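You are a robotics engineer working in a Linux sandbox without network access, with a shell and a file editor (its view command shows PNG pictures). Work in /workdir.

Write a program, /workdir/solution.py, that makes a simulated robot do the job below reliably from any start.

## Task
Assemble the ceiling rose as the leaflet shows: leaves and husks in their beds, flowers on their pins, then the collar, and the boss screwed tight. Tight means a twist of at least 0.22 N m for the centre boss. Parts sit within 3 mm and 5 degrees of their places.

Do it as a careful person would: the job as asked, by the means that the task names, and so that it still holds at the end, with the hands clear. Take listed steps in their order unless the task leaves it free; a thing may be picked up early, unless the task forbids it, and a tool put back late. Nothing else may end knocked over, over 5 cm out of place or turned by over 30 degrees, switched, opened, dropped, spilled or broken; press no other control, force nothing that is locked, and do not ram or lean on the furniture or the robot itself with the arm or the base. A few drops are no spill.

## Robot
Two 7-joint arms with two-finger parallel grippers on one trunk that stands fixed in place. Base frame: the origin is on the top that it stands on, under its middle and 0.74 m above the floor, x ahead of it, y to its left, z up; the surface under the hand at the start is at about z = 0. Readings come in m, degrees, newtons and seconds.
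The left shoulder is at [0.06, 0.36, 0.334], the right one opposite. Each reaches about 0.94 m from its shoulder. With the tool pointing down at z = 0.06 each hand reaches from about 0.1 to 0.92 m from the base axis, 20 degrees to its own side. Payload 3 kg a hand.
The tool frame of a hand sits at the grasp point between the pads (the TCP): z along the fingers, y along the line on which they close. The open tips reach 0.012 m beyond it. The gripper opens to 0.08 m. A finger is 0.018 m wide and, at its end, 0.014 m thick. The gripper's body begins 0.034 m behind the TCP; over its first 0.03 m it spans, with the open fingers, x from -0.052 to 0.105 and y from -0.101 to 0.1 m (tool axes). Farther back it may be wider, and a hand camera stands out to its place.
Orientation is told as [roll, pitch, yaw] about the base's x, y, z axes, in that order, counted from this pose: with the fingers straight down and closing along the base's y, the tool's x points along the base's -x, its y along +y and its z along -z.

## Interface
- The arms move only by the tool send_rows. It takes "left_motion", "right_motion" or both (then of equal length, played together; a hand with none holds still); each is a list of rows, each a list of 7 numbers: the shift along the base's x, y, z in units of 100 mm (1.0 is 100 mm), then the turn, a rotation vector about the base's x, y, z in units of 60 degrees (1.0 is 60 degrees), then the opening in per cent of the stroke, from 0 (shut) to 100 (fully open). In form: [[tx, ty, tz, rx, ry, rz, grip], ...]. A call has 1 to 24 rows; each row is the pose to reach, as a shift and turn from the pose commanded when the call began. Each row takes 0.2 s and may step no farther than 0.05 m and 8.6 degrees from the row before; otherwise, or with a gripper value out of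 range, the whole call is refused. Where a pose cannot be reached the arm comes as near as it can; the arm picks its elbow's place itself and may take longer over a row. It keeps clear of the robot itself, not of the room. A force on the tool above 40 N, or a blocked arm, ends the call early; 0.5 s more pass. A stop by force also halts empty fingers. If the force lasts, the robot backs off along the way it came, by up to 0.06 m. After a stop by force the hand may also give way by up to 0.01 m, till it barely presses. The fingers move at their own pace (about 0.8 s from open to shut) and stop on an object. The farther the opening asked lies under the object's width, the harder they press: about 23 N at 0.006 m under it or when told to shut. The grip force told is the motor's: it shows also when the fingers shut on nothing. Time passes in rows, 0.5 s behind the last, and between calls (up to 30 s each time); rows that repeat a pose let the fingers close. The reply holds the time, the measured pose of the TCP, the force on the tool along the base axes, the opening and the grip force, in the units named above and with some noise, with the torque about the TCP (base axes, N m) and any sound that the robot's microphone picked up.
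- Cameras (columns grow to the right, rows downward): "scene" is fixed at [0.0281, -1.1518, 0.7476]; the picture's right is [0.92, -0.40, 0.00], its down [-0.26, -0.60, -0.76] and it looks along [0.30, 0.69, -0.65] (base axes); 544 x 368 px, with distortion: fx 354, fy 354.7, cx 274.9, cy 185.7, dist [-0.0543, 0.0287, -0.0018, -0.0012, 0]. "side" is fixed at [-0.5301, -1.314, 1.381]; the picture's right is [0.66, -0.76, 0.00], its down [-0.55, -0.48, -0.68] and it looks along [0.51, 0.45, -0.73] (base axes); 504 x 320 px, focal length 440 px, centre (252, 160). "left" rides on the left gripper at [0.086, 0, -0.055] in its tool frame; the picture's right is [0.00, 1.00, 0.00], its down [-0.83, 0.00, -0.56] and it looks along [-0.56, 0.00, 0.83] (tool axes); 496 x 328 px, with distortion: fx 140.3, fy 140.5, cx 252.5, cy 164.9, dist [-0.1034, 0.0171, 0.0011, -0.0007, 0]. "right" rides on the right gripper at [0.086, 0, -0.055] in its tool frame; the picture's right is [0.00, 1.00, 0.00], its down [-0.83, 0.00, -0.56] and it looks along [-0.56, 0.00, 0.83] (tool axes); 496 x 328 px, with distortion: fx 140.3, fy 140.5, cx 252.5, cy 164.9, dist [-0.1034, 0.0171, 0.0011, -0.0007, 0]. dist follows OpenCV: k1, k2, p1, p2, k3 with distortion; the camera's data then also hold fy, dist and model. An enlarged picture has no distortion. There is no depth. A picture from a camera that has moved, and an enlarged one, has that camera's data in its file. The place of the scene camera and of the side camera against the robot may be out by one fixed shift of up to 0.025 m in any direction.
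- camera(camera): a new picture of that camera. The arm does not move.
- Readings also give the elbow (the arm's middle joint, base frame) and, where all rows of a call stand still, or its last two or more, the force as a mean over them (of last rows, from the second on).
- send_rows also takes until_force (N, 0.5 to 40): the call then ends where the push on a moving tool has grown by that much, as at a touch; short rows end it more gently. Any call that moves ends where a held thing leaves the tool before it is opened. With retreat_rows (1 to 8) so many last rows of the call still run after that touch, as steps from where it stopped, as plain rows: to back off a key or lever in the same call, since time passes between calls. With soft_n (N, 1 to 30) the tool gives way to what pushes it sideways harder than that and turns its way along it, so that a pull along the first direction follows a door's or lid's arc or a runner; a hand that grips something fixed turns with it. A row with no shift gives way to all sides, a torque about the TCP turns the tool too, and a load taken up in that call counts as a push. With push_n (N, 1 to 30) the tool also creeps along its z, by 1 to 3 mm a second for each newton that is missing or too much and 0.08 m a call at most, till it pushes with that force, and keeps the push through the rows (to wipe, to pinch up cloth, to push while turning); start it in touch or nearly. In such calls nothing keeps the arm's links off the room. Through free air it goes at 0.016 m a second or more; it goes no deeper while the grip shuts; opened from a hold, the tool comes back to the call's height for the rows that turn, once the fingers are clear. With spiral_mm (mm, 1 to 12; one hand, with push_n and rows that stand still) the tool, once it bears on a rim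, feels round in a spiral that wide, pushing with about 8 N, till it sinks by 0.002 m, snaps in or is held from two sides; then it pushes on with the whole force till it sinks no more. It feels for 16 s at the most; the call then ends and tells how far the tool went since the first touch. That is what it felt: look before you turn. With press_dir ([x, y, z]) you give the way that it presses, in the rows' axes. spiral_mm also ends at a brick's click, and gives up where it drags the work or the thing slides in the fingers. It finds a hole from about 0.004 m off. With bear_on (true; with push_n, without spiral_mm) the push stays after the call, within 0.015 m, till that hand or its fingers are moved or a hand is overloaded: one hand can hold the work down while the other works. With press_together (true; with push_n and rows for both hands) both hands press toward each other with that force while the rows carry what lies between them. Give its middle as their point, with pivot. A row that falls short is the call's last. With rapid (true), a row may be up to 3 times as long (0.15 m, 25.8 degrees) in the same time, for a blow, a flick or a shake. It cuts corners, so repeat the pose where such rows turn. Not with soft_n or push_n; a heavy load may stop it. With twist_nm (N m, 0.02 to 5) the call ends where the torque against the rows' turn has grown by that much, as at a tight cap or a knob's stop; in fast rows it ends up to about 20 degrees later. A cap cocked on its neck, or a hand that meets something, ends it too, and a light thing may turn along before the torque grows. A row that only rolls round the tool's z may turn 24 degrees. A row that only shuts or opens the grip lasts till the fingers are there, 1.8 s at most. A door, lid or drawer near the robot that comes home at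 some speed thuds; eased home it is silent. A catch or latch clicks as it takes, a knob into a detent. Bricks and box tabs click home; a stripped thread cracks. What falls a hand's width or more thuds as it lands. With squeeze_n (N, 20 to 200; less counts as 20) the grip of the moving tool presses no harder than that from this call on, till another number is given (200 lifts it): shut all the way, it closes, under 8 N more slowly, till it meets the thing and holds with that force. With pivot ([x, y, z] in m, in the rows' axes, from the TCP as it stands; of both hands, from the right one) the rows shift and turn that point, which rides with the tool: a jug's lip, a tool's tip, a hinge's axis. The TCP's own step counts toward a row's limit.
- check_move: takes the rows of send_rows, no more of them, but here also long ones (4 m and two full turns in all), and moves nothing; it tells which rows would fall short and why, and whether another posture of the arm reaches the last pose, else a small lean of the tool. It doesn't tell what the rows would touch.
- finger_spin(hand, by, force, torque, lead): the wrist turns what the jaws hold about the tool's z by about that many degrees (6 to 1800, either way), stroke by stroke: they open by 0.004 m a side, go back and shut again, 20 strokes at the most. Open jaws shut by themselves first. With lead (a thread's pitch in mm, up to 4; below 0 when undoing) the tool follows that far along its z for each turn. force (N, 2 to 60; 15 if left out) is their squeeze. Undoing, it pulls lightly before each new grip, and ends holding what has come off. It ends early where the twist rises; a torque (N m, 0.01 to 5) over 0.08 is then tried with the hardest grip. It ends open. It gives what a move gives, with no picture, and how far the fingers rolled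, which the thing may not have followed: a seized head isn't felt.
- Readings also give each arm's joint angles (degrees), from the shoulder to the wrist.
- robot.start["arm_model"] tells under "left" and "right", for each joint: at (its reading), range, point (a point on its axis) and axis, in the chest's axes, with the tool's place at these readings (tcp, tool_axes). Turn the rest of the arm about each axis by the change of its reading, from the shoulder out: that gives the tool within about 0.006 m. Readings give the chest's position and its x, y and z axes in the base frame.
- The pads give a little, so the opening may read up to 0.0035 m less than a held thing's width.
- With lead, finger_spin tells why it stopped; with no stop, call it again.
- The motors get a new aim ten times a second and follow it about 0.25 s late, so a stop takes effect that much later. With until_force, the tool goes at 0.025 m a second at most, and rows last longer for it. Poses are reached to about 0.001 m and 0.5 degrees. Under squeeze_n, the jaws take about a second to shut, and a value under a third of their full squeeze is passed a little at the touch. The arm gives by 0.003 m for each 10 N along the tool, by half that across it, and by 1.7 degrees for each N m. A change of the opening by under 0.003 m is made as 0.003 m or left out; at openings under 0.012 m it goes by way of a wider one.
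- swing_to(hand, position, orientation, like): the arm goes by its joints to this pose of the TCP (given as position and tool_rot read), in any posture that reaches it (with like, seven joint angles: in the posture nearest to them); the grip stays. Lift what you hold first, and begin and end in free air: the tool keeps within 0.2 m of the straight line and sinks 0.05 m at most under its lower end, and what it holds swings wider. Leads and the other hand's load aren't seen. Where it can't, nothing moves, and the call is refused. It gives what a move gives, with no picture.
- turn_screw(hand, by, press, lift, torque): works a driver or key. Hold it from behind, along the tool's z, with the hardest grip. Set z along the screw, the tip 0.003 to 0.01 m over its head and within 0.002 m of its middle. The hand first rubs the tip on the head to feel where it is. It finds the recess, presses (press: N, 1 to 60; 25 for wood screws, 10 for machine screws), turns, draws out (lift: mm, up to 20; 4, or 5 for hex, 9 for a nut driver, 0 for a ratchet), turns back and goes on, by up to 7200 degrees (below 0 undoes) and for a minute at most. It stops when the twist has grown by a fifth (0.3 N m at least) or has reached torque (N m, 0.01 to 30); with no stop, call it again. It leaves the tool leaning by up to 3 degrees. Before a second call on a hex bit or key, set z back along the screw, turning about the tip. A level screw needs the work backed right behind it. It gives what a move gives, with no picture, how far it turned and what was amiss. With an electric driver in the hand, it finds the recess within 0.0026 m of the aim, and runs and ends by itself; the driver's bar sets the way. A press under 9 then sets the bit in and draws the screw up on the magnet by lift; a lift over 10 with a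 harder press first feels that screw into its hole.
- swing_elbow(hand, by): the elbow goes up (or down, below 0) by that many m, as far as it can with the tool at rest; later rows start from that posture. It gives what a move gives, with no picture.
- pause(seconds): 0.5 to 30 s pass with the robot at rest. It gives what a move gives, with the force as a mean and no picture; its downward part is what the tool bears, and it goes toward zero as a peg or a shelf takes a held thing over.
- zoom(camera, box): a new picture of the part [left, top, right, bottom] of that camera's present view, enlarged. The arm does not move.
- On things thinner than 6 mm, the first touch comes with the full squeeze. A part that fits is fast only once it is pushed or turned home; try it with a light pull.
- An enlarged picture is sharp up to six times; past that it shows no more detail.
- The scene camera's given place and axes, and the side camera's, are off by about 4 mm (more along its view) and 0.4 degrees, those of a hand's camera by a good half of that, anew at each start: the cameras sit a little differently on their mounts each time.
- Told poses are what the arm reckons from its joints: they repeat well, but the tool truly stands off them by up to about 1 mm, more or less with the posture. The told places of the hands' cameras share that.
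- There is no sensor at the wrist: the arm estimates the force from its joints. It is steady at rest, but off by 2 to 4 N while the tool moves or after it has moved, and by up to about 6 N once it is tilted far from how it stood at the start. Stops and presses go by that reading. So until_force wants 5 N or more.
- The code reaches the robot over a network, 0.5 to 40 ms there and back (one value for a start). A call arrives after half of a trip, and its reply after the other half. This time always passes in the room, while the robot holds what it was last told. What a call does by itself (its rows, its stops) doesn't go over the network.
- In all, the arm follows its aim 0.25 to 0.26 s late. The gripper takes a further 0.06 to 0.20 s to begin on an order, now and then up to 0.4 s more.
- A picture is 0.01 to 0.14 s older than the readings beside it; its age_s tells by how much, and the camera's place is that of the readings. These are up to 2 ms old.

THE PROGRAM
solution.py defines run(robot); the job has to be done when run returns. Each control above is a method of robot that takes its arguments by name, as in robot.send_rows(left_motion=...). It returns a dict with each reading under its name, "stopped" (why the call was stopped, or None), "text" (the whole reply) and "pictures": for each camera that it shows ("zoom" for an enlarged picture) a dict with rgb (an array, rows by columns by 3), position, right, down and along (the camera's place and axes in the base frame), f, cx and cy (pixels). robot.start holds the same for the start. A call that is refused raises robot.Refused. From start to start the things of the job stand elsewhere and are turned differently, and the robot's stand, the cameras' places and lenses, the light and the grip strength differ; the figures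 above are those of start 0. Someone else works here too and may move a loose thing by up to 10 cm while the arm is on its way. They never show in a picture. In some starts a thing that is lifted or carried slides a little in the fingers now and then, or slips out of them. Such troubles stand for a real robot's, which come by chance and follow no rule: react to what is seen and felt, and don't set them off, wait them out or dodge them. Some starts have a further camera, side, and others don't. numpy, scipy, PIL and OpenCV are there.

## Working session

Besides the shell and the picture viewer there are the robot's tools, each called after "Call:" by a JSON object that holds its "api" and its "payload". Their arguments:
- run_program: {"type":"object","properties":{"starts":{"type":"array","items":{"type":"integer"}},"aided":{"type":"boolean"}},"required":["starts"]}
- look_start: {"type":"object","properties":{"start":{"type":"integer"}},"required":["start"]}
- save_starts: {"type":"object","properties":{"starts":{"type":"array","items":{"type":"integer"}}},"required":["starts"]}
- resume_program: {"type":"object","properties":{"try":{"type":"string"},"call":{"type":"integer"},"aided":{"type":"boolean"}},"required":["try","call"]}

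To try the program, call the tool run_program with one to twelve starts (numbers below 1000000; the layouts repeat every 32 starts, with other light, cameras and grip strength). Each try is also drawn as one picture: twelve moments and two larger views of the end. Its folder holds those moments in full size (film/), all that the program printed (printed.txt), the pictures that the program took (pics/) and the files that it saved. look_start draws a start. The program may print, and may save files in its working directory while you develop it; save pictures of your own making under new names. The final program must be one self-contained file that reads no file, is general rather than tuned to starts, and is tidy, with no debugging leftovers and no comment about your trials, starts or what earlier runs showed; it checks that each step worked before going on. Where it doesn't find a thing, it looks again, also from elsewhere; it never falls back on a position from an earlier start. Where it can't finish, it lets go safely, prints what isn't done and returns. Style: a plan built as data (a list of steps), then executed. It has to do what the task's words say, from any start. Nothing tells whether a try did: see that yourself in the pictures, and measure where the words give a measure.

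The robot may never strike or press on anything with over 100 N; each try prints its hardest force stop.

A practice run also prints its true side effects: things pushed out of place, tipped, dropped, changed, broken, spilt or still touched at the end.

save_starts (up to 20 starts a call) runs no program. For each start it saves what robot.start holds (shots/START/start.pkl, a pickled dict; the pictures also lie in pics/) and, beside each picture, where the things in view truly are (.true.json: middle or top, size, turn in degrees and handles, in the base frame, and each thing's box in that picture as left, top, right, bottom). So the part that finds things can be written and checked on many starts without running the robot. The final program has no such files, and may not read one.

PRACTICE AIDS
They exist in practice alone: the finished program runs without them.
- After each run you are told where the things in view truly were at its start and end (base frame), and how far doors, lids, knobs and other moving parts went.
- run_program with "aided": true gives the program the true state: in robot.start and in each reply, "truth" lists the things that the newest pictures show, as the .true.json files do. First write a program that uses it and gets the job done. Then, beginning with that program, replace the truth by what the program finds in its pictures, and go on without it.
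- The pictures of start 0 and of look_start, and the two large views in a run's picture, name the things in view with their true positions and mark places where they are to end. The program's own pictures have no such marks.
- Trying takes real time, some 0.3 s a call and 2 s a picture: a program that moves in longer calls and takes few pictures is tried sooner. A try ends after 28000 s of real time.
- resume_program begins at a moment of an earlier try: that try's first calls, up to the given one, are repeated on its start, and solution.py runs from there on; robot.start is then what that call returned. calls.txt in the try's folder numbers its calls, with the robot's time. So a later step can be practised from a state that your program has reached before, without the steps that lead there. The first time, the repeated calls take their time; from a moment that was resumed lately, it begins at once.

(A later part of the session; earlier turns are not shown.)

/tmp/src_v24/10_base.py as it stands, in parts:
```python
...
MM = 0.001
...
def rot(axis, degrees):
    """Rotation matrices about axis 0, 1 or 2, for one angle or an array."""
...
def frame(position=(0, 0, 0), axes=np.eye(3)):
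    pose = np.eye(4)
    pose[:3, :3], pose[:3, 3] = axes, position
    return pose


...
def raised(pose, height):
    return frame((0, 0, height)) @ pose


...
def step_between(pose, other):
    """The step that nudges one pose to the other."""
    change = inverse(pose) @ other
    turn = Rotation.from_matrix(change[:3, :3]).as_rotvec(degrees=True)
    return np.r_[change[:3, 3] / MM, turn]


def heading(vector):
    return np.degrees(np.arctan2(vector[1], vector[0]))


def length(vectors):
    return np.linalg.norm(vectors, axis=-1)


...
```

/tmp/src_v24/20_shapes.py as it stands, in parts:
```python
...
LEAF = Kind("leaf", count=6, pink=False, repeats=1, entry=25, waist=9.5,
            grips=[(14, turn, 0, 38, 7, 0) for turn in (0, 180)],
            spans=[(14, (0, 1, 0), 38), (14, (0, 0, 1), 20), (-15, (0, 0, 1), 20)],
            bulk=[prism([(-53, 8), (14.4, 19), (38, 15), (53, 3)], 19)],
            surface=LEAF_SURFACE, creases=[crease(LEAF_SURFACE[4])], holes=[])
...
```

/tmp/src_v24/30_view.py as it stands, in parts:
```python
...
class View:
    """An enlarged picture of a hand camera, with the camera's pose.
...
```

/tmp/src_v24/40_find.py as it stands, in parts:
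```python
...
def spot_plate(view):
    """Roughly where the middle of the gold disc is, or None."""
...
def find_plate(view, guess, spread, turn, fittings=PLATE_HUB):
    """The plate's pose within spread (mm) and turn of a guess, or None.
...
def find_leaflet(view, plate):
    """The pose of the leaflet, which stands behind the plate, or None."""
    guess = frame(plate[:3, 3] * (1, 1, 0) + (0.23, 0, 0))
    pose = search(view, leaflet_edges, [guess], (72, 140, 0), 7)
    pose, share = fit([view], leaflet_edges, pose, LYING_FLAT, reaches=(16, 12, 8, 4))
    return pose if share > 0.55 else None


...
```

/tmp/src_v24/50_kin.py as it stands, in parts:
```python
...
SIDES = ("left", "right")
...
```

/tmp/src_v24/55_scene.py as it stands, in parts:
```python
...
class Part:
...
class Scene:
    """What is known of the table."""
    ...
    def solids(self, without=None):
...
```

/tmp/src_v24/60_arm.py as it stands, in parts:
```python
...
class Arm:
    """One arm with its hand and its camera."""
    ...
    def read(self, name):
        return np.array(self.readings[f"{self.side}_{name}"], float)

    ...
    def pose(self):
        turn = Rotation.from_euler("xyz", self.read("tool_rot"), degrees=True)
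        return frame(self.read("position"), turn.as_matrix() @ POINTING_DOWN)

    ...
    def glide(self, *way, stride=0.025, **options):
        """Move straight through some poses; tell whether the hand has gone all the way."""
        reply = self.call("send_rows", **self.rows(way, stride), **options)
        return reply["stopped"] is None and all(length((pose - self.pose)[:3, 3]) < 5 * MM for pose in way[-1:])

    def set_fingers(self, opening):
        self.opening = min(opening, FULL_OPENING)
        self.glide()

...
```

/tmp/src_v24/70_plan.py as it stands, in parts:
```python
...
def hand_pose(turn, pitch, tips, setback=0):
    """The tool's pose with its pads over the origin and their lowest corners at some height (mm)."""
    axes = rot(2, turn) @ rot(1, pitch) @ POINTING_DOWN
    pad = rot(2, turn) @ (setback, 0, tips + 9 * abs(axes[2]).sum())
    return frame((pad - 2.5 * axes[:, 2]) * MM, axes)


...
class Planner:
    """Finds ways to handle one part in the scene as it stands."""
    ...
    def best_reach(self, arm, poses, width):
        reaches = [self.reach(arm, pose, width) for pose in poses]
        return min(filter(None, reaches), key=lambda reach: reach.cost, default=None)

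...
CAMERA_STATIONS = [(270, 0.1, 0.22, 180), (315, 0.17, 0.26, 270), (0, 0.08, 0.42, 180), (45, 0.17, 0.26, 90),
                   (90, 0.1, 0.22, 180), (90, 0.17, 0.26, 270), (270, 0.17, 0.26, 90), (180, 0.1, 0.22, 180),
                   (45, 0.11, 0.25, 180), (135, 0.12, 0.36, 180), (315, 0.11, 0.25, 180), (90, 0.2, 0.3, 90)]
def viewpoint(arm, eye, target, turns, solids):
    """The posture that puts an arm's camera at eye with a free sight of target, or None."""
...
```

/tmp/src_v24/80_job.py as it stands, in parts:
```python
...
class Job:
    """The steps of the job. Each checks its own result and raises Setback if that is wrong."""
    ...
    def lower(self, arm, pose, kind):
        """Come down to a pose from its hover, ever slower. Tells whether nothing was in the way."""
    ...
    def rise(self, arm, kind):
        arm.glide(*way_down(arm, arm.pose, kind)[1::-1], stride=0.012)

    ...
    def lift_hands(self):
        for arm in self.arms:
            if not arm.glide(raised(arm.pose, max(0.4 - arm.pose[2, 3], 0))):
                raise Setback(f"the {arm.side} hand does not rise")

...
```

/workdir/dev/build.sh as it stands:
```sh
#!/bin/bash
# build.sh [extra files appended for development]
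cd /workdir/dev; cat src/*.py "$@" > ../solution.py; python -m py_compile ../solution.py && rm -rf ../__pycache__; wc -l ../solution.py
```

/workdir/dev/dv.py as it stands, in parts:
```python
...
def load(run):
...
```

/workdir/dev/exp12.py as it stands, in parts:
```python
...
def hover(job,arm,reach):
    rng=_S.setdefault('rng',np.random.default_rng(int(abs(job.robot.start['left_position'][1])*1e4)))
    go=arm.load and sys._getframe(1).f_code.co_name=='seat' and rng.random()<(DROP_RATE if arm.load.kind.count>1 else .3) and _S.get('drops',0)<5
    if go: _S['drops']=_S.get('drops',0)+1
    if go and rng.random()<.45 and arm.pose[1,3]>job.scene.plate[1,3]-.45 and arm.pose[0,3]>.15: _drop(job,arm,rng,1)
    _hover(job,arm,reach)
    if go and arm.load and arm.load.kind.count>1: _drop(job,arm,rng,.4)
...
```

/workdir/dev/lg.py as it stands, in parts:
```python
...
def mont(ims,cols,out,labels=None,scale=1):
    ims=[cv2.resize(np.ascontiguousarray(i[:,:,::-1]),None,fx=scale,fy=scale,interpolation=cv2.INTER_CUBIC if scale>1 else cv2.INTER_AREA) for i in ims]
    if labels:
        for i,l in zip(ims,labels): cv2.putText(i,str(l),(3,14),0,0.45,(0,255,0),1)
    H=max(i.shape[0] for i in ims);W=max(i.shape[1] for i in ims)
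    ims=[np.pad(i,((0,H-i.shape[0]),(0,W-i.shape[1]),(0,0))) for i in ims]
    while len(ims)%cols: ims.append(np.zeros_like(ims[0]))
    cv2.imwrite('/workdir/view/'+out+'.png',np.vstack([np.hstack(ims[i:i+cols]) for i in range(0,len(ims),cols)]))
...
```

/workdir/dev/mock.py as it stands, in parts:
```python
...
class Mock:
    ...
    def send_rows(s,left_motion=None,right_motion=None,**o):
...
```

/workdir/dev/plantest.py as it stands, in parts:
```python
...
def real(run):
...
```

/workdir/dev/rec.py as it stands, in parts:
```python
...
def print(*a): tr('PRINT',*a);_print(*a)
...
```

```bash
cd /workdir/runs; awk '$2>305 && $2<400' 028_start200/calls.txt | tr '\n' ';'; echo; ls 028_start200/pics/*.png | sed 's/.*\///' | tr '\n' ' '; cat 028_start200/pics/007_zoom.json; cat ../dev/lg.py ../dev/prod.py; cat ../dev/plantest.py; cat ../dev/t38.py
```

```text
189 306.6 s send_rows;190 308.8 s swing_to;191 311.4 s swing_to;192 312.3 s send_rows;193 312.3 s zoom;194 312.5 s zoom;195 312.7 s check_move;196 314.6 s send_rows;197 316.7 s send_rows;198 319.8 s send_rows;199 319.8 s zoom;200 320.9 s send_rows;201 323.6 s send_rows;202 324.8 s send_rows;203 324.8 s zoom;204 330.2 s swing_to;205 331.9 s send_rows;206 331.9 s zoom;207 332.8 s send_rows;208 332.8 s check_move;209 334.7 s send_rows;210 337.1 s send_rows;211 339.8 s send_rows;212 341.2 s send_rows;213 341.9 s send_rows;214 343.3 s send_rows;215 346.2 s send_rows;216 347.7 s swing_to;217 348.4 s send_rows;218 348.5 s zoom;219 350.6 s swing_to;220 351.3 s send_rows;221 351.3 s zoom;222 353.5 s swing_to;223 354.2 s send_rows;224 354.3 s zoom;225 357.3 s swing_to;226 358.1 s send_rows;227 358.1 s zoom;228 376.7 s swing_to;229 377.7 s swing_to;230 379.6 s swing_to;231 380.4 s send_rows;232 380.4 s zoom;233 383.2 s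 swing_to;234 384.6 s send_rows;235 384.6 s zoom;236 387.7 s swing_to;237 389.1 s send_rows;238 389.1 s zoom;239 391.4 s swing_to;240 392.1 s send_rows;241 392.1 s zoom;242 395.6 s swing_to;243 396.6 s swing_to;244 398.7 s swing_to;245 399.4 s send_rows;246 399.4 s zoom;
000_left.png 000_right.png 000_scene.png 000_side.png 009_zoom.png 016_zoom.png 020_zoom.png 023_zoom.png 027_zoom.png 030_zoom.png 034_zoom.png 038_zoom.png 041_zoom.png 049_zoom.png 053_zoom.png 056_zoom.png 060_zoom.png 064_zoom.png 067_zoom.png 072_zoom.png 079_zoom.png 082_zoom.png 089_zoom.png 093_zoom.png 096_zoom.png 100_zoom.png 103_zoom.png 106_zoom.png 110_zoom.png 121_zoom.png 122_zoom.png 128_zoom.png 133_zoom.png 137_zoom.png 149_zoom.png 150_zoom.png 155_zoom.png 160_zoom.png 163_zoom.png 174_zoom.png 175_zoom.png 181_zoom.png 185_zoom.png 188_zoom.png 199_zoom.png 200_zoom.png 206_zoom.png 210_zoom.png 215_zoom.png 227_zoom.png 228_zoom.png 233_zoom.png 237_zoom.png 241_zoom.png 254_zoom.png 257_zoom.png 260_zoom.png 263_zoom.png 270_zoom.png 273_zoom.png 276_zoom.png 280_zoom.png 286_zoom.png 289_zoom.png 292_zoom.png 295_zoom.png 302_zoom.png 305_zoom.png 311_zoom.png 314_zoom.png 317_zoom.png 320_zoom.png 324_zoom.png 327_zoom.png 333_zoom.png 336_zoom.png 342_zoom.png 346_zoom.png 349_zoom.png 352_zoom.png 355_zoom.png 358_zoom.png 364_zoom.png 367_zoom.png 370_zoom.png 374_zoom.png 380_zoom.png 383_zoom.png 386_zoom.png 389_zoom.png 395_zoom.png 399_zoom.png 405_zoom.png 408_zoom.png 411_zoom.png 414_zoom.png 417_zoom.png 420_zoom.png 427_zoom.png 430_zoom.png 436_zoom.png 439_zoom.png 442_zoom.png 445_zoom.png 448_zoom.png 451_zoom.png 458_zoom.png 461_zoom.png 467_zoom.png 470_zoom.png 473_zoom.png 476_zoom.png 480_zoom.png 483_zoom.png 489_zoom.png 492_zoom.png 498_zoom.png 501_zoom.png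 504_zoom.png 507_zoom.png 511_zoom.png 514_zoom.png 520_zoom.png 523_zoom.png 529_zoom.png 532_zoom.png 535_zoom.png 538_zoom.png 542_zoom.png 545_zoom.png 551_zoom.png 554_zoom.png 558_zoom.png 561_zoom.png 564_zoom.png 568_zoom.png 571_zoom.png 574_zoom.png 580_zoom.png 583_zoom.png 589_zoom.png 592_zoom.png 595_zoom.png 598_zoom.png 602_zoom.png 605_zoom.png import sys;sys.path.insert(0,'/workdir/dev')
from kin import *
def load(run): return pickle.load(open(f'/workdir/runs/{run}/log.pkl','rb'))
def mont(ims,cols,out,labels=None,scale=1):
    ims=[cv2.resize(np.ascontiguousarray(i[:,:,::-1]),None,fx=scale,fy=scale,interpolation=cv2.INTER_CUBIC if scale>1 else cv2.INTER_AREA) for i in ims]
    if labels:
        for i,l in zip(ims,labels): cv2.putText(i,str(l),(3,14),0,0.45,(0,255,0),1)
    H=max(i.shape[0] for i in ims);W=max(i.shape[1] for i in ims)
    ims=[np.pad(i,((0,H-i.shape[0]),(0,W-i.shape[1]),(0,0))) for i in ims]
    while len(ims)%cols: ims.append(np.zeros_like(ims[0]))
    cv2.imwrite('/workdir/view/'+out+'.png',np.vstack([np.hstack(ims[i:i+cols]) for i in range(0,len(ims),cols)]))
def ray(pic,u,v):
    return np.array(pic['along'])+(u-pic['cx'])/pic['f']*np.array(pic['right'])+(v-pic['cy'])/pic['f']*np.array(pic['down'])
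def back(pic,u,v,z):
    r=ray(pic,u,v);return pic['position']+r*(z-pic['position'][2])/r[2]
def tri(obs):
    A=np.zeros((3,3));b=np.zeros(3)
    for pic,u,v in obs:
        r=ray(pic,u,v);r=r/np.linalg.norm(r);M=np.eye(3)-np.outer(r,r);A+=M;b+=M@pic['position']
    return np.linalg.solve(A,b)
def mounted(pic,m):
    A=np.stack([pic['right'],pic['down'],pic['along']],1);B=A@Rot.from_rotvec(m[3:]*1e-3).as_matrix()
    return dict(pic,position=pic['position']+A@m[:3]*1e-3,right=B[:,0],down=B[:,1],along=B[:,2])
import glob,sys
for _f in sorted(glob.glob('/workdir/dev/src/*.py')): exec(compile(open(_f).read(),_f,'exec'))
np.set_printoptions(suppress=True,precision=2,linewidth=170)
import os,time
from dv import *
def places(): return [s.details[0] for s in make_plan() if s.action is Job.fit_part]
KN={'long plaster leaf':LEAF,'small plaster husk':HUSK,'plaster flower':FLOWER}
def real(run):
    if run.isdigit():
        os.chdir('/workdir');from l2 import things
        T=things(int(run));sc=Scene();P=lambda t:frame((*t['centre'][:2],0),rot(2,t['yaw']))
        sc.plate=P([t for t in T if 'backplate' in t['name']][0]);sc.loose=[Part(KN[t['name']],P(t)) for t in T if t['name'] in KN]
        sc.leaflet=frame((.522,sc.plate[1,3]+.04,0));return sc
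    f=f'/workdir/runs/{run}/scene.pkl'
    if not os.path.exists(f):
        L=[e for e in load(run) if ('look_over' in e['tag'] or 'overviews' in e['tag'])][:8];job=Job.__new__(Job);job.scene=sc=scene_of(L[0])
        for e in L: job.note_parts(rv(e))
        pickle.dump(dict(plate=sc.plate,leaflet=sc.leaflet,loose=[(p.kind.name,p.pose) for p in sc.loose],filled=[]),open(f,'wb'))
    return scene_of(pickle.load(open(f,'rb')))
pitch=lambda p:f'{np.degrees(np.arcsin(p[2,0])):.0f}'
def mkjob(sc):
    job=Job.__new__(Job);job.scene=sc;job.arms=[Arm(None,s,{}) for s in SIDES];job.mishaps=[];job.survey=lambda:0;return job
def simulate(sc):
    out=[];job=mkjob(sc)
    for pl in places():
        for _ in range(6):
            t=time.time()
            try: m=job.choose(pl)
            except Setback:
                ps=[p for p in sc.loose if p.kind is pl.kind];out+=['NO '+pl.kind.name+str([(p.pose[:2,3]/MM).astype(int) for p in ps])]*bool(ps);ps and sc.forget(ps[0]);break
            p=m.part;at=f'{p.kind.name[0]}{(p.pose[:2,3]/MM).astype(int)}{m.arm.side[0]}';t=f'({time.time()-t:.0f}s)'
            if m.goal[2,3]<MM: p.pose=m.goal;out+=[f"R{at}{pitch(m.grasp.pose)}{step_between(m.grasp.pose,m.grasp.onset).round() if m.grasp.onset is not m.grasp.pose else ''}:{m.cost:.0f}"+t]
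            else:
                sc.forget(p);out+=[f"{at}{pitch(m.grasp.pose)}:{m.cost:.0f}"+t]*int(m.cost>12);break
        sc.filled.append(pl)
    return ' '.join(out)
if __name__=='__main__':
  for s in sys.argv[1:]:
    t=time.time();sc=real(s);print(s,[sum(p.kind is k for p in sc.loose) for k in KINDS],((sc.leaflet-sc.plate)[:2,3]/MM).round(),simulate(sc),f'{time.time()-t:.0f}s',flush=True)
from plantest import *
# nearest parts to the stand over all layouts
if sys.argv[1]=='near':
    out={}
    for r in open('layouts.txt').read().split():
        for p in real(r).loose:
            out.setdefault(p.kind.name,[]).append((round(min(length(p.pose[:2,3]-(.06,y)) for y in (.36,-.36))/MM),round(length(p.pose[:2,3])/MM)))
    for k,v in out.items(): print(k,sorted(a for a,b in v)[:6],sorted(b for a,b in v)[:6])
else:
    rng=np.random.default_rng(int(sys.argv[1]))
    for kind,r in eval(sys.argv[2]):
      for i in range(int(sys.argv[3])):
        sc=real('025_start24');sc.loose=[];sg=rng.choice([1,-1]);b=rng.uniform(-70,70);yaw=rng.uniform(0,360)
        sc.loose=[Part(kind,frame(np.array([.06,.36*sg,0])+rot(2,b)@(r*MM,0,0),rot(2,yaw)))];job=mkjob(sc);t=time.time()
        try: m=job.choose([p for p in places() if p.kind is kind][0]);s=f'{m.arm.side} {pitch(m.grasp.pose)} {m.cost:.0f}'
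        except Setback: s='NO'
        print(kind.name,r,sg,round(b*sg),round((yaw-b)%360),s,f'{time.time()-t:.0f}s',flush=True)cat: 028_start200/pics/007_zoom.json: No such file or directory
```

```bash
cd /workdir/dev; cat > pm.py <<'E'
# pm.py RUN n... : montage of saved pictures
import sys,cv2,glob
from lg import mont
ims=[];lab=[]
for a in sys.argv[1:]:
    if 'start' in a: run=a;continue
    f=glob.glob(f'/workdir/runs/{run}/pics/{int(a):03d}_*.png')[0];ims.append(cv2.imread(f)[:,:,::-1]);lab.append(f'{run} {a}')
mont(ims,3,'a',lab)
E
python pm.py 028_start200 254 257 260 263 270 273 276 280 286 289 292 295; cat ../runs/028_start200/pics/263_zoom.json
```

```text
{"position": [-0.0433, 0.4826, 0.2449], "right": [-0.8971, -0.0181, -0.4415], "down": [-0.0903, 0.9856, 0.1431], "along": [0.4326, 0.1682, -0.8857], "f": 428.8, "cx": 227.3, "cy": 286.1, "age_s": 0.047}
```

View /workdir/view/a.png

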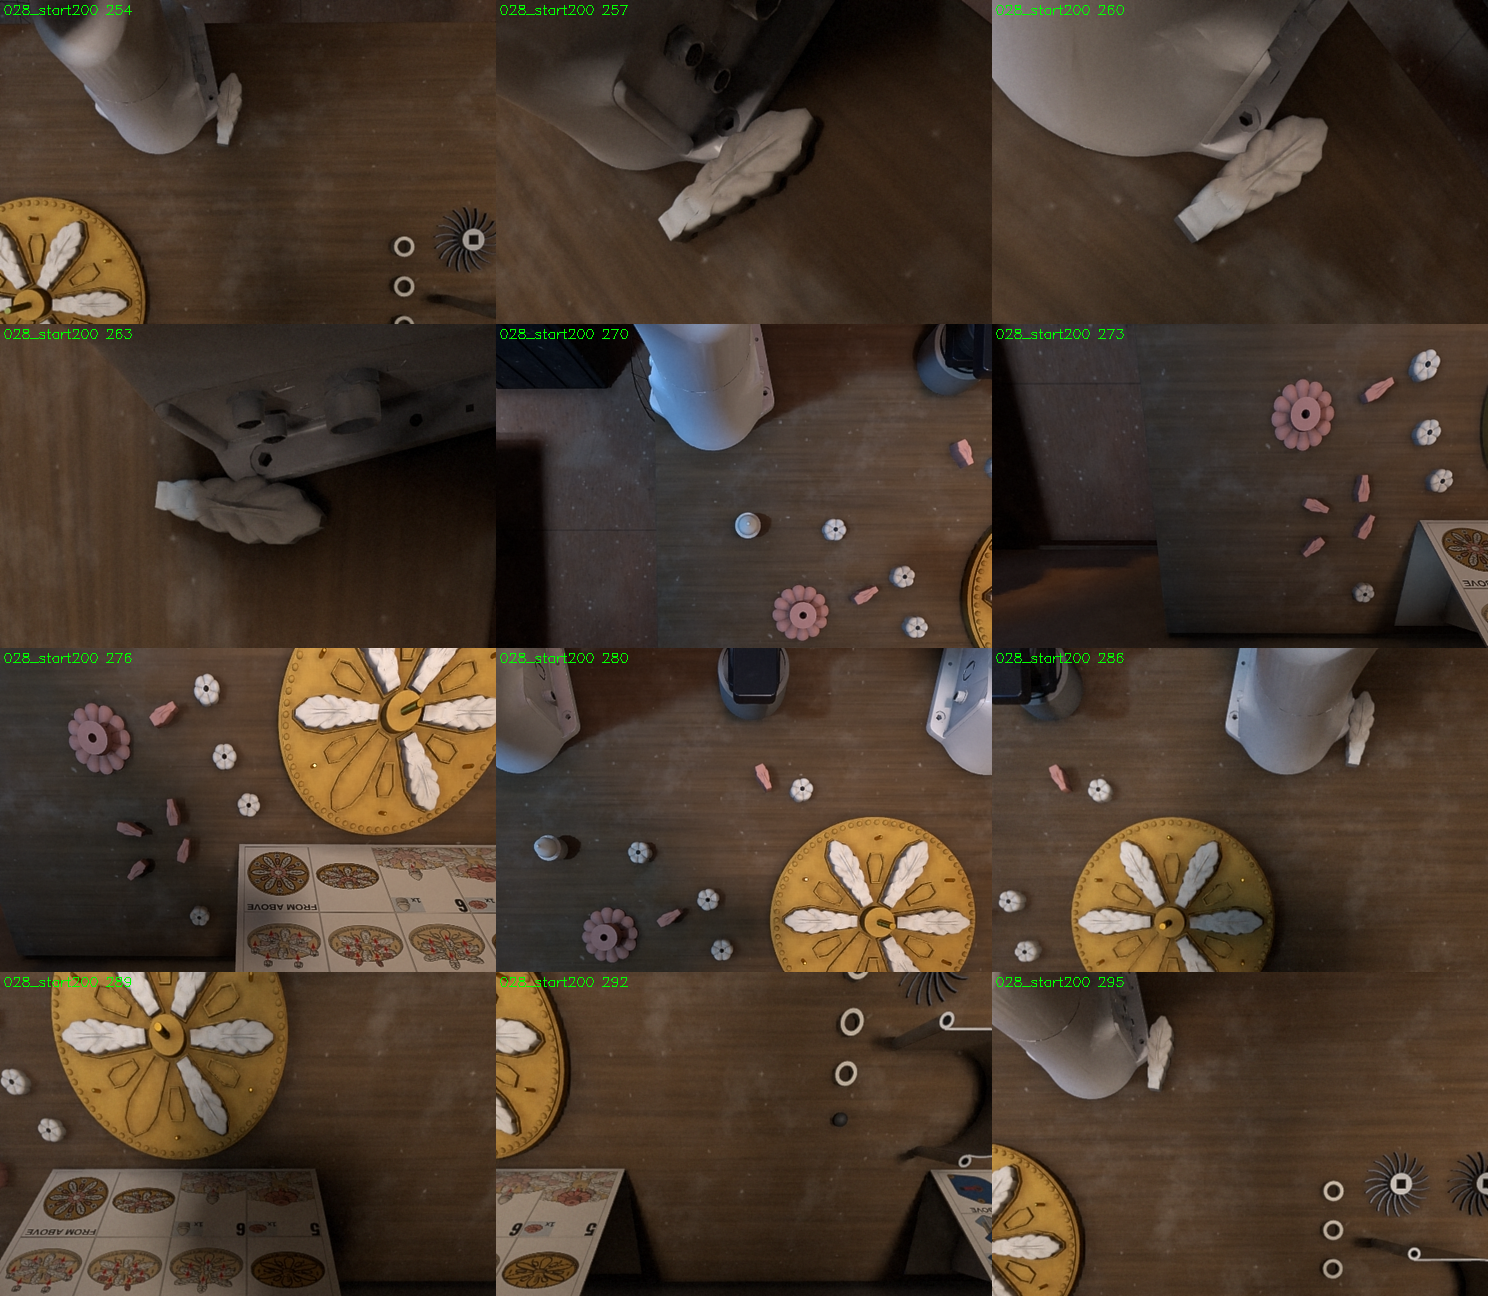

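```bash
cd /workdir/dev; export OMP_NUM_THREADS=1; cat > t43.py <<'E'
from plantest import *
import json
def pic(run,n):
    f=glob.glob(f'/workdir/runs/{run}/pics/{n:03d}_zoom.png')[0];d=json.load(open(f[:-3]+'json'));d['rgb']=cv2.imread(f)[:,:,::-1].copy();return d
if __name__=='__main__':
    run='028_start203'
    V=[View(pic(run,n),np.zeros(6),0) for n in (7,11,15)]
    mid=spot_plate(V[0]);print(mid/MM)
    plate=find_plate(V[1],frame(mid),15,30)
    middle = plate[:3, 3] - V[1].pose[:3, 2] * plate[2, 3] / V[1].pose[2, 2]
    sc=Scene(frame(middle, rot(2, heading(plate[:, 0]))));print(middle/MM,heading(plate[:,0]))
    sc.leaflet=find_leaflet(V[2],sc.plate);print(sc.leaflet[:3,3]/MM,heading(sc.leaflet[:,0]))
    scs=[('203',sc)]+[(r,real(r)) for r in open('layouts.txt').read().split()]
    for name,sc in scs:
        so=sc.solids();out=[]
        for side in SIDES:
            arm=Arm(None,side,{});s=''
            for bearing, distance, height, turn in CAMERA_STATIONS:
                eye = sc.plate[:3, 3] + rot(2, bearing) @ (distance, 0, height)
                target = sc.plate[:3, 3] if turn == 180 else eye * (1, 1, 0)
                s+='.x'[viewpoint(arm,eye,target,[bearing+turn],so) is not None]
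            out.append(s)
        print(name,(sc.plate[:2,3]/MM).round(),(sc.leaflet[:2,3]/MM).round(),out)
E
python t43.py
cat > /workdir/solution.py <<'E'
def run(robot):
    print([(t["name"], t.get("centre")) for t in robot.start.get("truth", []) if "leaf" in t["name"]])
    print(robot.start["left_position"], robot.start["left_tool_rot"], robot.start["left_finger_gap"], robot.start["left_force"])
    r = robot.camera(camera="left")
    print([(t["name"], t.get("centre")) for t in r.get("truth", []) if "leaf" in t["name"]])
E
```

```text
[ 327.14 -425.54    0.  ]
[ 318.31 -426.02    0.  ] -22.025732985082534
[ 516.93 -406.19    0.  ] 0.23159299115716583
203 [ 318. -426.] [ 517. -406.] ['...x.x......', '.xxx.xx.xxx.']
025_start32 [ 334. -403.] [ 523. -404.] ['...xxx..x..x', 'xxxx.xx.xxx.']
022_start33 [ 333. -407.] [ 530. -362.] ['...xxx.....x', 'xxxx.xx.xxx.']
021_start2 [332. 201.] [525. 203.] ['xxxxxxxxxxx.', 'xxx.x.xxxxx.']
025_start35 [331.  50.] [518. 125.] ['xxxxxxxxxxx.', 'xxxxxxxxxxxx']
025_start100 [ 346. -340.] [ 527. -316.] ['x.xxxx.xxxxx', '.xxxxxx.xxx.']
025_start101 [293. 138.] [476. 135.] ['xxx.xxxxxxx.', 'xxxxxxxxxxx.']
025_start102 [ 286. -103.] [ 527. -117.] ['xxxxxxxxxxxx', 'x.xxxxxxxxxx']
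025_start103 [ 332. -335.] [ 523. -334.] ['x.xxxx.xxxxx', '.xxx.xx.xxx.']
017_start40 [356. 185.] [525. 185.] ['xxxxxxxxxxx.', 'xxx.x.xxxxx.']
025_start105 [344.  96.] [527.  85.] ['xxxxxxxxxxx.', 'xxxxxxxxxxx.']
025_start10 [ 322. -411.] [ 528. -417.] ['...xxx.....x', '.xxx.xx.xxx.']
025_start107 [ 323. -420.] [ 514. -400.] ['...xxx.....x', '.xxx.xx.xxx.']
025_start12 [341. 190.] [527. 185.] ['xxxxxxxxxxx.', 'xxx.x.xxxxx.']
018_start13 [356.  86.] [528.  84.] ['xxxxxxxxxxx.', 'xxxxxxxxxxxx']
021_start14 [ 332. -399.] [ 516. -410.] ['...xxx.xxx.x', '.xxx.xx.xxx.']
15 [295. 188.] [522. 228.] ['xxx..xx.xxx.', 'xxx.x.xxxxx.']
017_start48 [ 322. -224.] [ 527. -214.] ['x.xxxx.xxxxx', 'xxxxxxx.xxxx']
018_start17 [355.  84.] [527.  84.] ['xxxxxxxxxxx.', 'xxxxxxxxxxxx']
021_start18 [ 299. -234.] [ 527. -146.] ['x.xxxx.xxxxx', '.xxxxxx.xxxx']
018_start19 [334. -22.] [511.  -2.] ['xxxxxxxxxxx.', 'xxxxxxxxxxxx']
018_start20 [343. 185.] [526. 186.] ['xxxxxxxxxxx.', 'xxx.x.xxxxx.']
021_start21 [313.  78.] [520.  94.] ['xxxxxxxxxxx.', 'xxxxxxxxxxx.']
018_start22 [ 349. -104.] [ 525. -133.] ['xxxxxxxxxxxx', 'xxxxxxxxxxxx']
022_start23 [356. -15.] [527. -16.] ['xxxxxxxxxxx.', 'xxxxxxxxxxxx']
025_start24 [334. 102.] [519.  82.] ['xxxxxxxxxxx.', 'xxxxxxxxxxx.']
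022_start25 [328.  75.] [523. 138.] ['xxxxxxxxxxx.', 'xxxxxxxxxxx.']
025_start58 [355. -65.] [527. -65.] ['xxxxxxxxxxxx', 'xxxxxxxxxxxx']
017_start59 [355. -15.] [526. -15.] ['xxxxxxxxxxx.', 'xxxxxxxxxxxx']
022_start28 [ 331. -119.] [ 517. -128.] ['xxxxxxxxxxxx', 'xxxxxxxxxxxx']
017_start61 [ 289. -220.] [ 527. -215.] ['x.xxxx.xxxxx', '..xxxxx.xxxx']
022_start30 [355.  99.] [527.  86.] ['xxxxxxxxxxx.', 'xxxxxxxxxxx.']
31 [334. 165.] [522. 205.] ['xxxxxxxxxxx.', 'xxxxx.xxxxx.']
```

Call:
{"api": "resume_program", "payload": {"try": "028_start200", "call": 210, "aided": true}}

```text
start 200: the program ran to its end; ended at 324 s after 1 calls; force stops 0; side effects: none; picture: runs/029_start200/film.png
truly, at the start (base frame, m): rose backplate middle [0.355, 0.185, 0.041], turned -90.0 degrees; long plaster leaf middle [0.183, 0.455, 0.01], turned 133.0 degrees; small plaster husk middle [0.536, -0.113, 0.011], turned -19.0 degrees; plaster flower middle [0.652, -0.095, 0.008], turned 83.0 degrees; long plaster leaf middle [0.248, 0.651, 0.01], turned -166.0 degrees; small plaster husk middle [0.353, -0.126, 0.011], turned -58.0 degrees; plaster flower middle [0.254, -0.173, 0.008], turned -34.0 degrees; long plaster leaf middle [0.229, 0.564, 0.01], turned 5.0 degrees; small plaster husk middle [0.569, -0.193, 0.011], turned 134.0 degrees; plaster flower middle [0.404, -0.045, 0.008], turned 153.0 degrees; long plaster leaf middle [0.386, 0.495, 0.01], turned -68.0 degrees; small plaster husk middle [0.141, 0.017, 0.011], turned -155.0 degrees; plaster flower middle [0.468, -0.01, 0.008], turned -40.0 degrees; long plaster leaf middle [0.558, 0.617, 0.01], turned -46.0 degrees; small plaster husk middle [0.479, -0.126, 0.011], turned 4.0 degrees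; plaster flower middle [0.326, -0.067, 0.008], turned -73.0 degrees
truly, at the end (base frame, m): rose backplate middle [0.355, 0.185, 0.041], turned -90.0 degrees; long plaster leaf middle [0.183, 0.455, 0.01], turned 133.0 degrees; small plaster husk middle [0.536, -0.113, 0.011], turned -19.0 degrees; plaster flower middle [0.652, -0.095, 0.008], turned 83.0 degrees; long plaster leaf middle [0.285, 0.226, 0.032], turned 150.0 degrees; small plaster husk middle [0.353, -0.126, 0.011], turned -58.0 degrees; plaster flower middle [0.254, -0.173, 0.008], turned -34.0 degrees; long plaster leaf middle [0.284, 0.144, 0.032], turned -151.0 degrees; small plaster husk middle [0.569, -0.193, 0.011], turned 134.0 degrees; plaster flower middle [0.404, -0.045, 0.008], turned 153.0 degrees; long plaster leaf middle [0.426, 0.226, 0.032], turned 30.0 degrees; small plaster husk middle [0.141, 0.017, 0.011], turned -155.0 degrees; plaster flower middle [0.468, -0.01, 0.008], turned -40.0 degrees; long plaster leaf middle [0.355, 0.102, 0.032], turned -90.0 degrees; small plaster husk middle [0.479, -0.126, 0.011], turned 4.0 degrees; plaster flower middle [0.326, -0.067, 0.008], turned -73.0 degrees
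[('long plaster leaf', [0.183, 0.455, 0.01]), ('long plaster leaf', [0.285, 0.226, 0.032]), ('long plaster leaf', [0.284, 0.144, 0.032]), ('long plaster leaf', [0.426, 0.226, 0.032]), ('long plaster leaf', [0.355, 0.102, 0.032])]
[0.1739, 0.4594, 0.0459] [-0.2, 52.3, -2.1] 0.08 [-0.5, -0.8, 3.9]
[('long plaster leaf', [0.183, 0.455, 0.01]), ('long plaster leaf', [0.285, 0.226, 0.032]), ('long plaster leaf', [0.284, 0.144, 0.032]), ('long plaster leaf', [0.426, 0.226, 0.032]), ('long plaster leaf', [0.355, 0.102, 0.032])]
```

```bash
cat > /workdir/solution.py <<'E'
def run(robot):
    def show(r):
        c = robot.camera(camera="left")
        print([(t["centre"], t["yaw"]) for t in c.get("truth", []) if "leaf" in t["name"]][:1], r["left_position"], r["left_finger_gap"], r["left_gripper_force"], r["left_force"], r.get("stopped"))
    show(robot.start)
    show(robot.send_rows(left_motion=[[0, 0, 0, 0, 0, 0, 0]]))
E
```

```text
(no output)
```

Call:
{"api": "resume_program", "payload": {"try": "028_start200", "call": 211, "aided": true}}

```text
start 200: the program ran to its end; ended at 328 s after 3 calls; force stops 0; side effects: none; picture: runs/030_start200/film.png
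truly, at the start (base frame, m): rose backplate middle [0.355, 0.185, 0.041], turned -90.0 degrees; long plaster leaf middle [0.183, 0.455, 0.01], turned 133.0 degrees; small plaster husk middle [0.536, -0.113, 0.011], turned -19.0 degrees; plaster flower middle [0.652, -0.095, 0.008], turned 83.0 degrees; long plaster leaf middle [0.248, 0.651, 0.01], turned -166.0 degrees; small plaster husk middle [0.353, -0.126, 0.011], turned -58.0 degrees; plaster flower middle [0.254, -0.173, 0.008], turned -34.0 degrees; long plaster leaf middle [0.229, 0.564, 0.01], turned 5.0 degrees; small plaster husk middle [0.569, -0.193, 0.011], turned 134.0 degrees; plaster flower middle [0.404, -0.045, 0.008], turned 153.0 degrees; long plaster leaf middle [0.386, 0.495, 0.01], turned -68.0 degrees; small plaster husk middle [0.141, 0.017, 0.011], turned -155.0 degrees; plaster flower middle [0.468, -0.01, 0.008], turned -40.0 degrees; long plaster leaf middle [0.558, 0.617, 0.01], turned -46.0 degrees; small plaster husk middle [0.479, -0.126, 0.011], turned 4.0 degrees; plaster flower middle [0.326, -0.067, 0.008], turned -73.0 degrees
truly, at the end (base frame, m): rose backplate middle [0.355, 0.185, 0.041], turned -90.0 degrees; long plaster leaf middle [0.075, 0.464, 0.01], turned 175.0 degrees; small plaster husk middle [0.536, -0.113, 0.011], turned -19.0 degrees; plaster flower middle [0.652, -0.095, 0.008], turned 83.0 degrees; long plaster leaf middle [0.285, 0.226, 0.032], turned 150.0 degrees; small plaster husk middle [0.353, -0.126, 0.011], turned -58.0 degrees; plaster flower middle [0.254, -0.173, 0.008], turned -34.0 degrees; long plaster leaf middle [0.284, 0.144, 0.032], turned -151.0 degrees; small plaster husk middle [0.569, -0.193, 0.011], turned 134.0 degrees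; plaster flower middle [0.404, -0.045, 0.008], turned 153.0 degrees; long plaster leaf middle [0.426, 0.226, 0.032], turned 30.0 degrees; small plaster husk middle [0.141, 0.017, 0.011], turned -155.0 degrees; plaster flower middle [0.468, -0.01, 0.008], turned -40.0 degrees; long plaster leaf middle [0.355, 0.102, 0.032], turned -90.0 degrees; small plaster husk middle [0.479, -0.126, 0.011], turned 4.0 degrees; plaster flower middle [0.326, -0.067, 0.008], turned -73.0 degrees
[([0.183, 0.455, 0.01], 133.0)] [0.1734, 0.459, 0.0216] 0.08 0.1 [-0.7, 0.1, 2.8] None
[([0.075, 0.464, 0.01], 175.0)] [0.1735, 0.459, 0.0216] 0.0 30.3 [-0.5, 0.2, 2.9] None
```

```bash
cat > /workdir/solution.py <<'E'
def run(robot):
    def show(r):
        c = robot.camera(camera="left")
        print([(t["centre"], t["yaw"]) for t in c.get("truth", []) if "leaf" in t["name"]][:1], r["left_finger_gap"], r["left_gripper_force"], r["left_force"])
    g = 80
    while g > 26:
        rows = []
        for _ in range(2):
            g -= 3.1
            rows.append([0, 0, 0, 0, 0, 0, g / 0.8])
        show(robot.send_rows(left_motion=rows))
    show(robot.send_rows(left_motion=[[0, 0, 0, 0, 0, 0, 0]]))
E
```

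```text
(no output)
```

Call:
{"api": "resume_program", "payload": {"try": "028_start200", "call": 211, "aided": true}}

```text
start 200: the program ran to its end; ended at 336 s after 20 calls; force stops 0; side effects: none; picture: runs/031_start200/film.png
truly, at the start (base frame, m): rose backplate middle [0.355, 0.185, 0.041], turned -90.0 degrees; long plaster leaf middle [0.183, 0.455, 0.01], turned 133.0 degrees; small plaster husk middle [0.536, -0.113, 0.011], turned -19.0 degrees; plaster flower middle [0.652, -0.095, 0.008], turned 83.0 degrees; long plaster leaf middle [0.248, 0.651, 0.01], turned -166.0 degrees; small plaster husk middle [0.353, -0.126, 0.011], turned -58.0 degrees; plaster flower middle [0.254, -0.173, 0.008], turned -34.0 degrees; long plaster leaf middle [0.229, 0.564, 0.01], turned 5.0 degrees; small plaster husk middle [0.569, -0.193, 0.011], turned 134.0 degrees; plaster flower middle [0.404, -0.045, 0.008], turned 153.0 degrees; long plaster leaf middle [0.386, 0.495, 0.01], turned -68.0 degrees; small plaster husk middle [0.141, 0.017, 0.011], turned -155.0 degrees; plaster flower middle [0.468, -0.01, 0.008], turned -40.0 degrees; long plaster leaf middle [0.558, 0.617, 0.01], turned -46.0 degrees; small plaster husk middle [0.479, -0.126, 0.011], turned 4.0 degrees; plaster flower middle [0.326, -0.067, 0.008], turned -73.0 degrees
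truly, at the end (base frame, m): rose backplate middle [0.355, 0.185, 0.041], turned -90.0 degrees; long plaster leaf middle [0.075, 0.458, 0.01], turned -178.0 degrees; small plaster husk middle [0.536, -0.113, 0.011], turned -19.0 degrees; plaster flower middle [0.652, -0.095, 0.008], turned 83.0 degrees; long plaster leaf middle [0.285, 0.226, 0.032], turned 150.0 degrees; small plaster husk middle [0.353, -0.126, 0.011], turned -58.0 degrees; plaster flower middle [0.254, -0.173, 0.008], turned -34.0 degrees; long plaster leaf middle [0.284, 0.144, 0.032], turned -151.0 degrees; small plaster husk middle [0.569, -0.193, 0.011], turned 134.0 degrees; plaster flower middle [0.404, -0.045, 0.008], turned 153.0 degrees; long plaster leaf middle [0.426, 0.226, 0.032], turned 30.0 degrees; small plaster husk middle [0.141, 0.017, 0.011], turned -155.0 degrees; plaster flower middle [0.468, -0.01, 0.008], turned -40.0 degrees; long plaster leaf middle [0.355, 0.102, 0.032], turned -90.0 degrees; small plaster husk middle [0.479, -0.126, 0.011], turned 4.0 degrees; plaster flower middle [0.326, -0.067, 0.008], turned -73.0 degrees
[([0.183, 0.455, 0.01], 133.0)] 0.0736 0.1 [-0.7, 0.2, 2.8]
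[([0.183, 0.455, 0.01], 133.0)] 0.0676 0.1 [-0.7, 0.2, 2.7]
[([0.183, 0.453, 0.01], 135.0)] 0.0616 0.0 [-0.7, 0.1, 2.8]
[([0.182, 0.451, 0.01], 136.0)] 0.0556 0.0 [-0.6, 0.2, 2.9]
[([0.181, 0.451, 0.01], 141.0)] 0.0488 0.1 [-0.7, 0.1, 2.8]
[([0.178, 0.454, 0.01], 151.0)] 0.0432 0.1 [-0.6, 0.1, 2.8]
[([0.17, 0.46, 0.01], 178.0)] 0.0362 0.0 [-0.7, 0.1, 2.7]
[([0.155, 0.46, 0.01], 179.0)] 0.0304 0.0 [-0.7, 0.1, 2.7]
[([0.121, 0.457, 0.01], -174.0)] 0.0244 0.1 [-0.7, 0.1, 2.7]
[([0.075, 0.458, 0.01], -178.0)] 0.0 26.8 [-0.7, 0.1, 2.7]
```

```bash
cd /workdir/dev; cat exp12.py; cat > exp15.py <<'E'


np.set_printoptions(suppress=True,precision=1,linewidth=200)
def run(robot):
    job=Job(robot);job.lift_hands();sc=job.scene
    def truth(): return robot.camera(camera='scene')['truth']
    T=truth();P=lambda t:frame((*t['centre'][:2],0),rot(2,t['yaw']))
    print([t for t in T if 'leaf' in t['name']][0])
    sc.plate=P([t for t in T if 'backplate' in t['name']][0]);sc.leaflet=frame((.522,sc.plate[1,3],0))
    leaves=lambda:[t for t in truth() if 'plaster leaf' in t['name']]
    arm=job.arms[0];at=np.array([.386,.495,0])
    near=lambda:min(leaves(),key=lambda t:length(t['centre']-at))
    for x,pitch,tips in [(14,0,7),(4,0,7),(-10,0,7),(-10,0,2),(-10,30,2),(-10,52,2),(8,52,7),(8,52,2),(20,52,7),(26,52,7),(26,0,7),(-42,0,2),(-42,52,2),(38,0,7),(42,0,2)]:
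        part=Part(LEAF,P(near()));at=part.pose[:3,3]
        pl=Planner(sc,part,[])
        r=pl.best_reach(arm,[part.pose@frame((x*MM,0,0))@hand_pose(t,pitch,tips) for t in (0,180)],.038) 
        if not r:
            r=pl.best_reach(arm,[raised(part.pose@frame((x*MM,0,0))@hand_pose(t,pitch,tips),.004) for t in (0,180)],.038)
            if not r: print(x,pitch,tips,'no reach');continue
            r.way[-1]=raised(r.way[-1],-.004)
        job.hover(arm,r);arm.set_fingers(.05);job.lower(arm,r.way[-1],LEAF);arm.set_fingers(0)
        t=near();s=step_between(part.pose,P(t))[[0,1,5]];g=arm.read('finger_gap')/MM;f=arm.read('gripper_force')
        arm.glide(raised(arm.pose,.03));arm.glide();t2=near()
        print(x,pitch,tips,'moved',s,'gap',g,f,'lifted z',t2['centre'][2],t2.get('size'),step_between(part.pose,P(t2))[[0,1,5]])
        arm.glide(r.way[-1],stride=.005,until_force=8);arm.set_fingers(.05);job.rise(arm,LEAF)
E
./build.sh exp15.py
```

```text
# deliberate drops, to practise the recovery
_hover=Job.hover
def _drop(job,arm,rng,tumble):
    P=arm.pose;so=job.scene.solids()
    for _ in range(30):
        T=nudged(P,np.r_[rng.uniform(-30,30,2),0,rng.uniform(-25,25)*tumble,rng.uniform(-50,50)*tumble,rng.uniform(-40,40)])
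        q=np.array([arm.read('joint angles')]);ok=True
        for t in between(P,T,np.linspace(.1,1,10)):
            q,r=follow(arm.side,q,t);ok&=r[0] and joint_room(q[0])>3 and np.min(arm.room(q,so))>.02 and clearance(carry_balls(t,np.r_[HAND_BALLS,arm.load.skin()]),so+ROBOT_STAND)>.015
        if ok and arm.can_glide(T): arm.glide(T);break
    tr('DROP',arm.load.kind.name,arm.held().pose[:3,3]/MM,round(tilt(arm.held().pose)))
    arm.set_fingers(.08);arm.set_fingers(0)
def hover(job,arm,reach):
    rng=_S.setdefault('rng',np.random.default_rng(int(abs(job.robot.start['left_position'][1])*1e4)))
    go=arm.load and sys._getframe(1).f_code.co_name=='seat' and rng.random()<(DROP_RATE if arm.load.kind.count>1 else .3) and _S.get('drops',0)<5
    if go: _S['drops']=_S.get('drops',0)+1
    if go and rng.random()<.45 and arm.pose[1,3]>job.scene.plate[1,3]-.45 and arm.pose[0,3]>.15: _drop(job,arm,rng,1)
    _hover(job,arm,reach)
    if go and arm.load and arm.load.kind.count>1: _drop(job,arm,rng,.4)
Job.hover=hover
DROP_RATE=.18
2009 ../solution.py
```

Call:
{"api": "run_program", "payload": {"starts": [200], "aided": true}}

```text
start 200: the program ran to its end; ended at 295 s after 243 calls; force stops 0; side effects: none; picture: runs/032_start200/film.png
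truly, at the start (base frame, m): rose backplate middle [0.355, 0.185, 0.041], turned -90.0 degrees; long plaster leaf middle [0.183, 0.455, 0.01], turned 133.0 degrees; small plaster husk middle [0.536, -0.113, 0.011], turned -19.0 degrees; plaster flower middle [0.652, -0.095, 0.008], turned 83.0 degrees; long plaster leaf middle [0.248, 0.651, 0.01], turned -166.0 degrees; small plaster husk middle [0.353, -0.126, 0.011], turned -58.0 degrees; plaster flower middle [0.254, -0.173, 0.008], turned -34.0 degrees; long plaster leaf middle [0.229, 0.564, 0.01], turned 5.0 degrees; small plaster husk middle [0.569, -0.193, 0.011], turned 134.0 degrees; plaster flower middle [0.404, -0.045, 0.008], turned 153.0 degrees; long plaster leaf middle [0.386, 0.495, 0.01], turned -68.0 degrees; small plaster husk middle [0.141, 0.017, 0.011], turned -155.0 degrees; plaster flower middle [0.468, -0.01, 0.008], turned -40.0 degrees; long plaster leaf middle [0.558, 0.617, 0.01], turned -46.0 degrees; small plaster husk middle [0.479, -0.126, 0.011], turned 4.0 degrees; plaster flower middle [0.326, -0.067, 0.008], turned -73.0 degrees
truly, at the end (base frame, m): rose backplate middle [0.355, 0.185, 0.041], turned -90.0 degrees; long plaster leaf middle [0.183, 0.455, 0.01], turned 133.0 degrees; small plaster husk middle [0.536, -0.113, 0.011], turned -19.0 degrees; plaster flower middle [0.652, -0.095, 0.008], turned 83.0 degrees; long plaster leaf middle [0.248, 0.651, 0.01], turned -166.0 degrees; small plaster husk middle [0.353, -0.126, 0.011], turned -58.0 degrees; plaster flower middle [0.254, -0.173, 0.008], turned -34.0 degrees; long plaster leaf middle [0.229, 0.564, 0.01], turned 5.0 degrees; small plaster husk middle [0.569, -0.193, 0.011], turned 134.0 degrees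; plaster flower middle [0.404, -0.045, 0.008], turned 153.0 degrees; long plaster leaf middle [0.367, 0.532, 0.01], turned -52.0 degrees; small plaster husk middle [0.141, 0.017, 0.011], turned -155.0 degrees; plaster flower middle [0.468, -0.01, 0.008], turned -40.0 degrees; long plaster leaf middle [0.558, 0.617, 0.01], turned -46.0 degrees; small plaster husk middle [0.479, -0.126, 0.011], turned 4.0 degrees; plaster flower middle [0.326, -0.067, 0.008], turned -73.0 degrees
{'name': 'long plaster leaf', 'centre': [0.183, 0.455, 0.01], 'size': [0.106, 0.038, 0.019], 'yaw': 133.0, 'tilt': 0, 'foot_top_z': [0.0, 0.019]}
14 0 7 moved [0. 0. 0.] gap 36.4 38.9 lifted z 0.039 [0.106, 0.038, 0.019] [-0.9  0.4  0. ]
4 0 7 moved [0. 0. 0.] gap 36.8 38.8 lifted z 0.039 [0.106, 0.038, 0.019] [-0.9  0.4  0. ]
-10 0 7 moved [0.4 0.9 0. ] gap 31.8 39.0 lifted z 0.04 [0.106, 0.038, 0.019] [0.4 0.9 0. ]
-10 0 2 moved [0.4 0.9 0. ] gap 31.8 39.2 lifted z 0.04 [0.106, 0.038, 0.019] [0.4 0.9 0. ]
-10 30 2 moved [0. 0. 0.] gap 31.8 39.4 lifted z 0.039 [0.106, 0.038, 0.019] [-0.9  0.4  0. ]
-10 52 2 moved [-0.5  1.3 -1. ] gap 32.199999999999996 38.8 lifted z 0.039 [0.106, 0.038, 0.019] [-0.5  1.3 -1. ]
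8 52 7 moved [0. 0. 0.] gap 36.0 38.8 lifted z 0.04 [0.106, 0.038, 0.019] [0. 0. 0.]
8 52 2 moved [0. 0. 0.] gap 36.8 38.8 lifted z 0.04 [0.106, 0.038, 0.019] [0. 0. 0.]
20 52 7 moved [-0.6  1.3  0. ] gap 36.2 39.5 lifted z 0.039 [0.106, 0.038, 0.019] [0.4 0.9 0. ]
26 52 7 moved [-40.7  -7.3  15. ] gap 0.0 30.7 lifted z 0.01 [0.106, 0.038, 0.019] [-40.7  -7.3  15. ]
26 0 7 moved [0. 0. 1.] gap 35.6 39.0 lifted z 0.04 [0.106, 0.038, 0.019] [-0.8  0.6  1. ]
-42 0 2 moved [0. 0. 0.] gap 21.6 39.2 lifted z 0.039 [0.106, 0.038, 0.019] [-0.8  0.6  0. ]
-42 52 2 moved [ 0.  0. -1.] gap 0.0 30.1 lifted z 0.01 [0.106, 0.038, 0.019] [ 0.  0. -1.]
38 0 7 moved [-0.8  0.6  0. ] gap 31.2 39.1 lifted z 0.039 [0.106, 0.038, 0.019] [-0.8  0.6  0. ]
42 0 2 moved [0. 0. 1.] gap 30.4 38.9 lifted z 0.039 [0.106, 0.038, 0.019] [0. 0. 0.]
```

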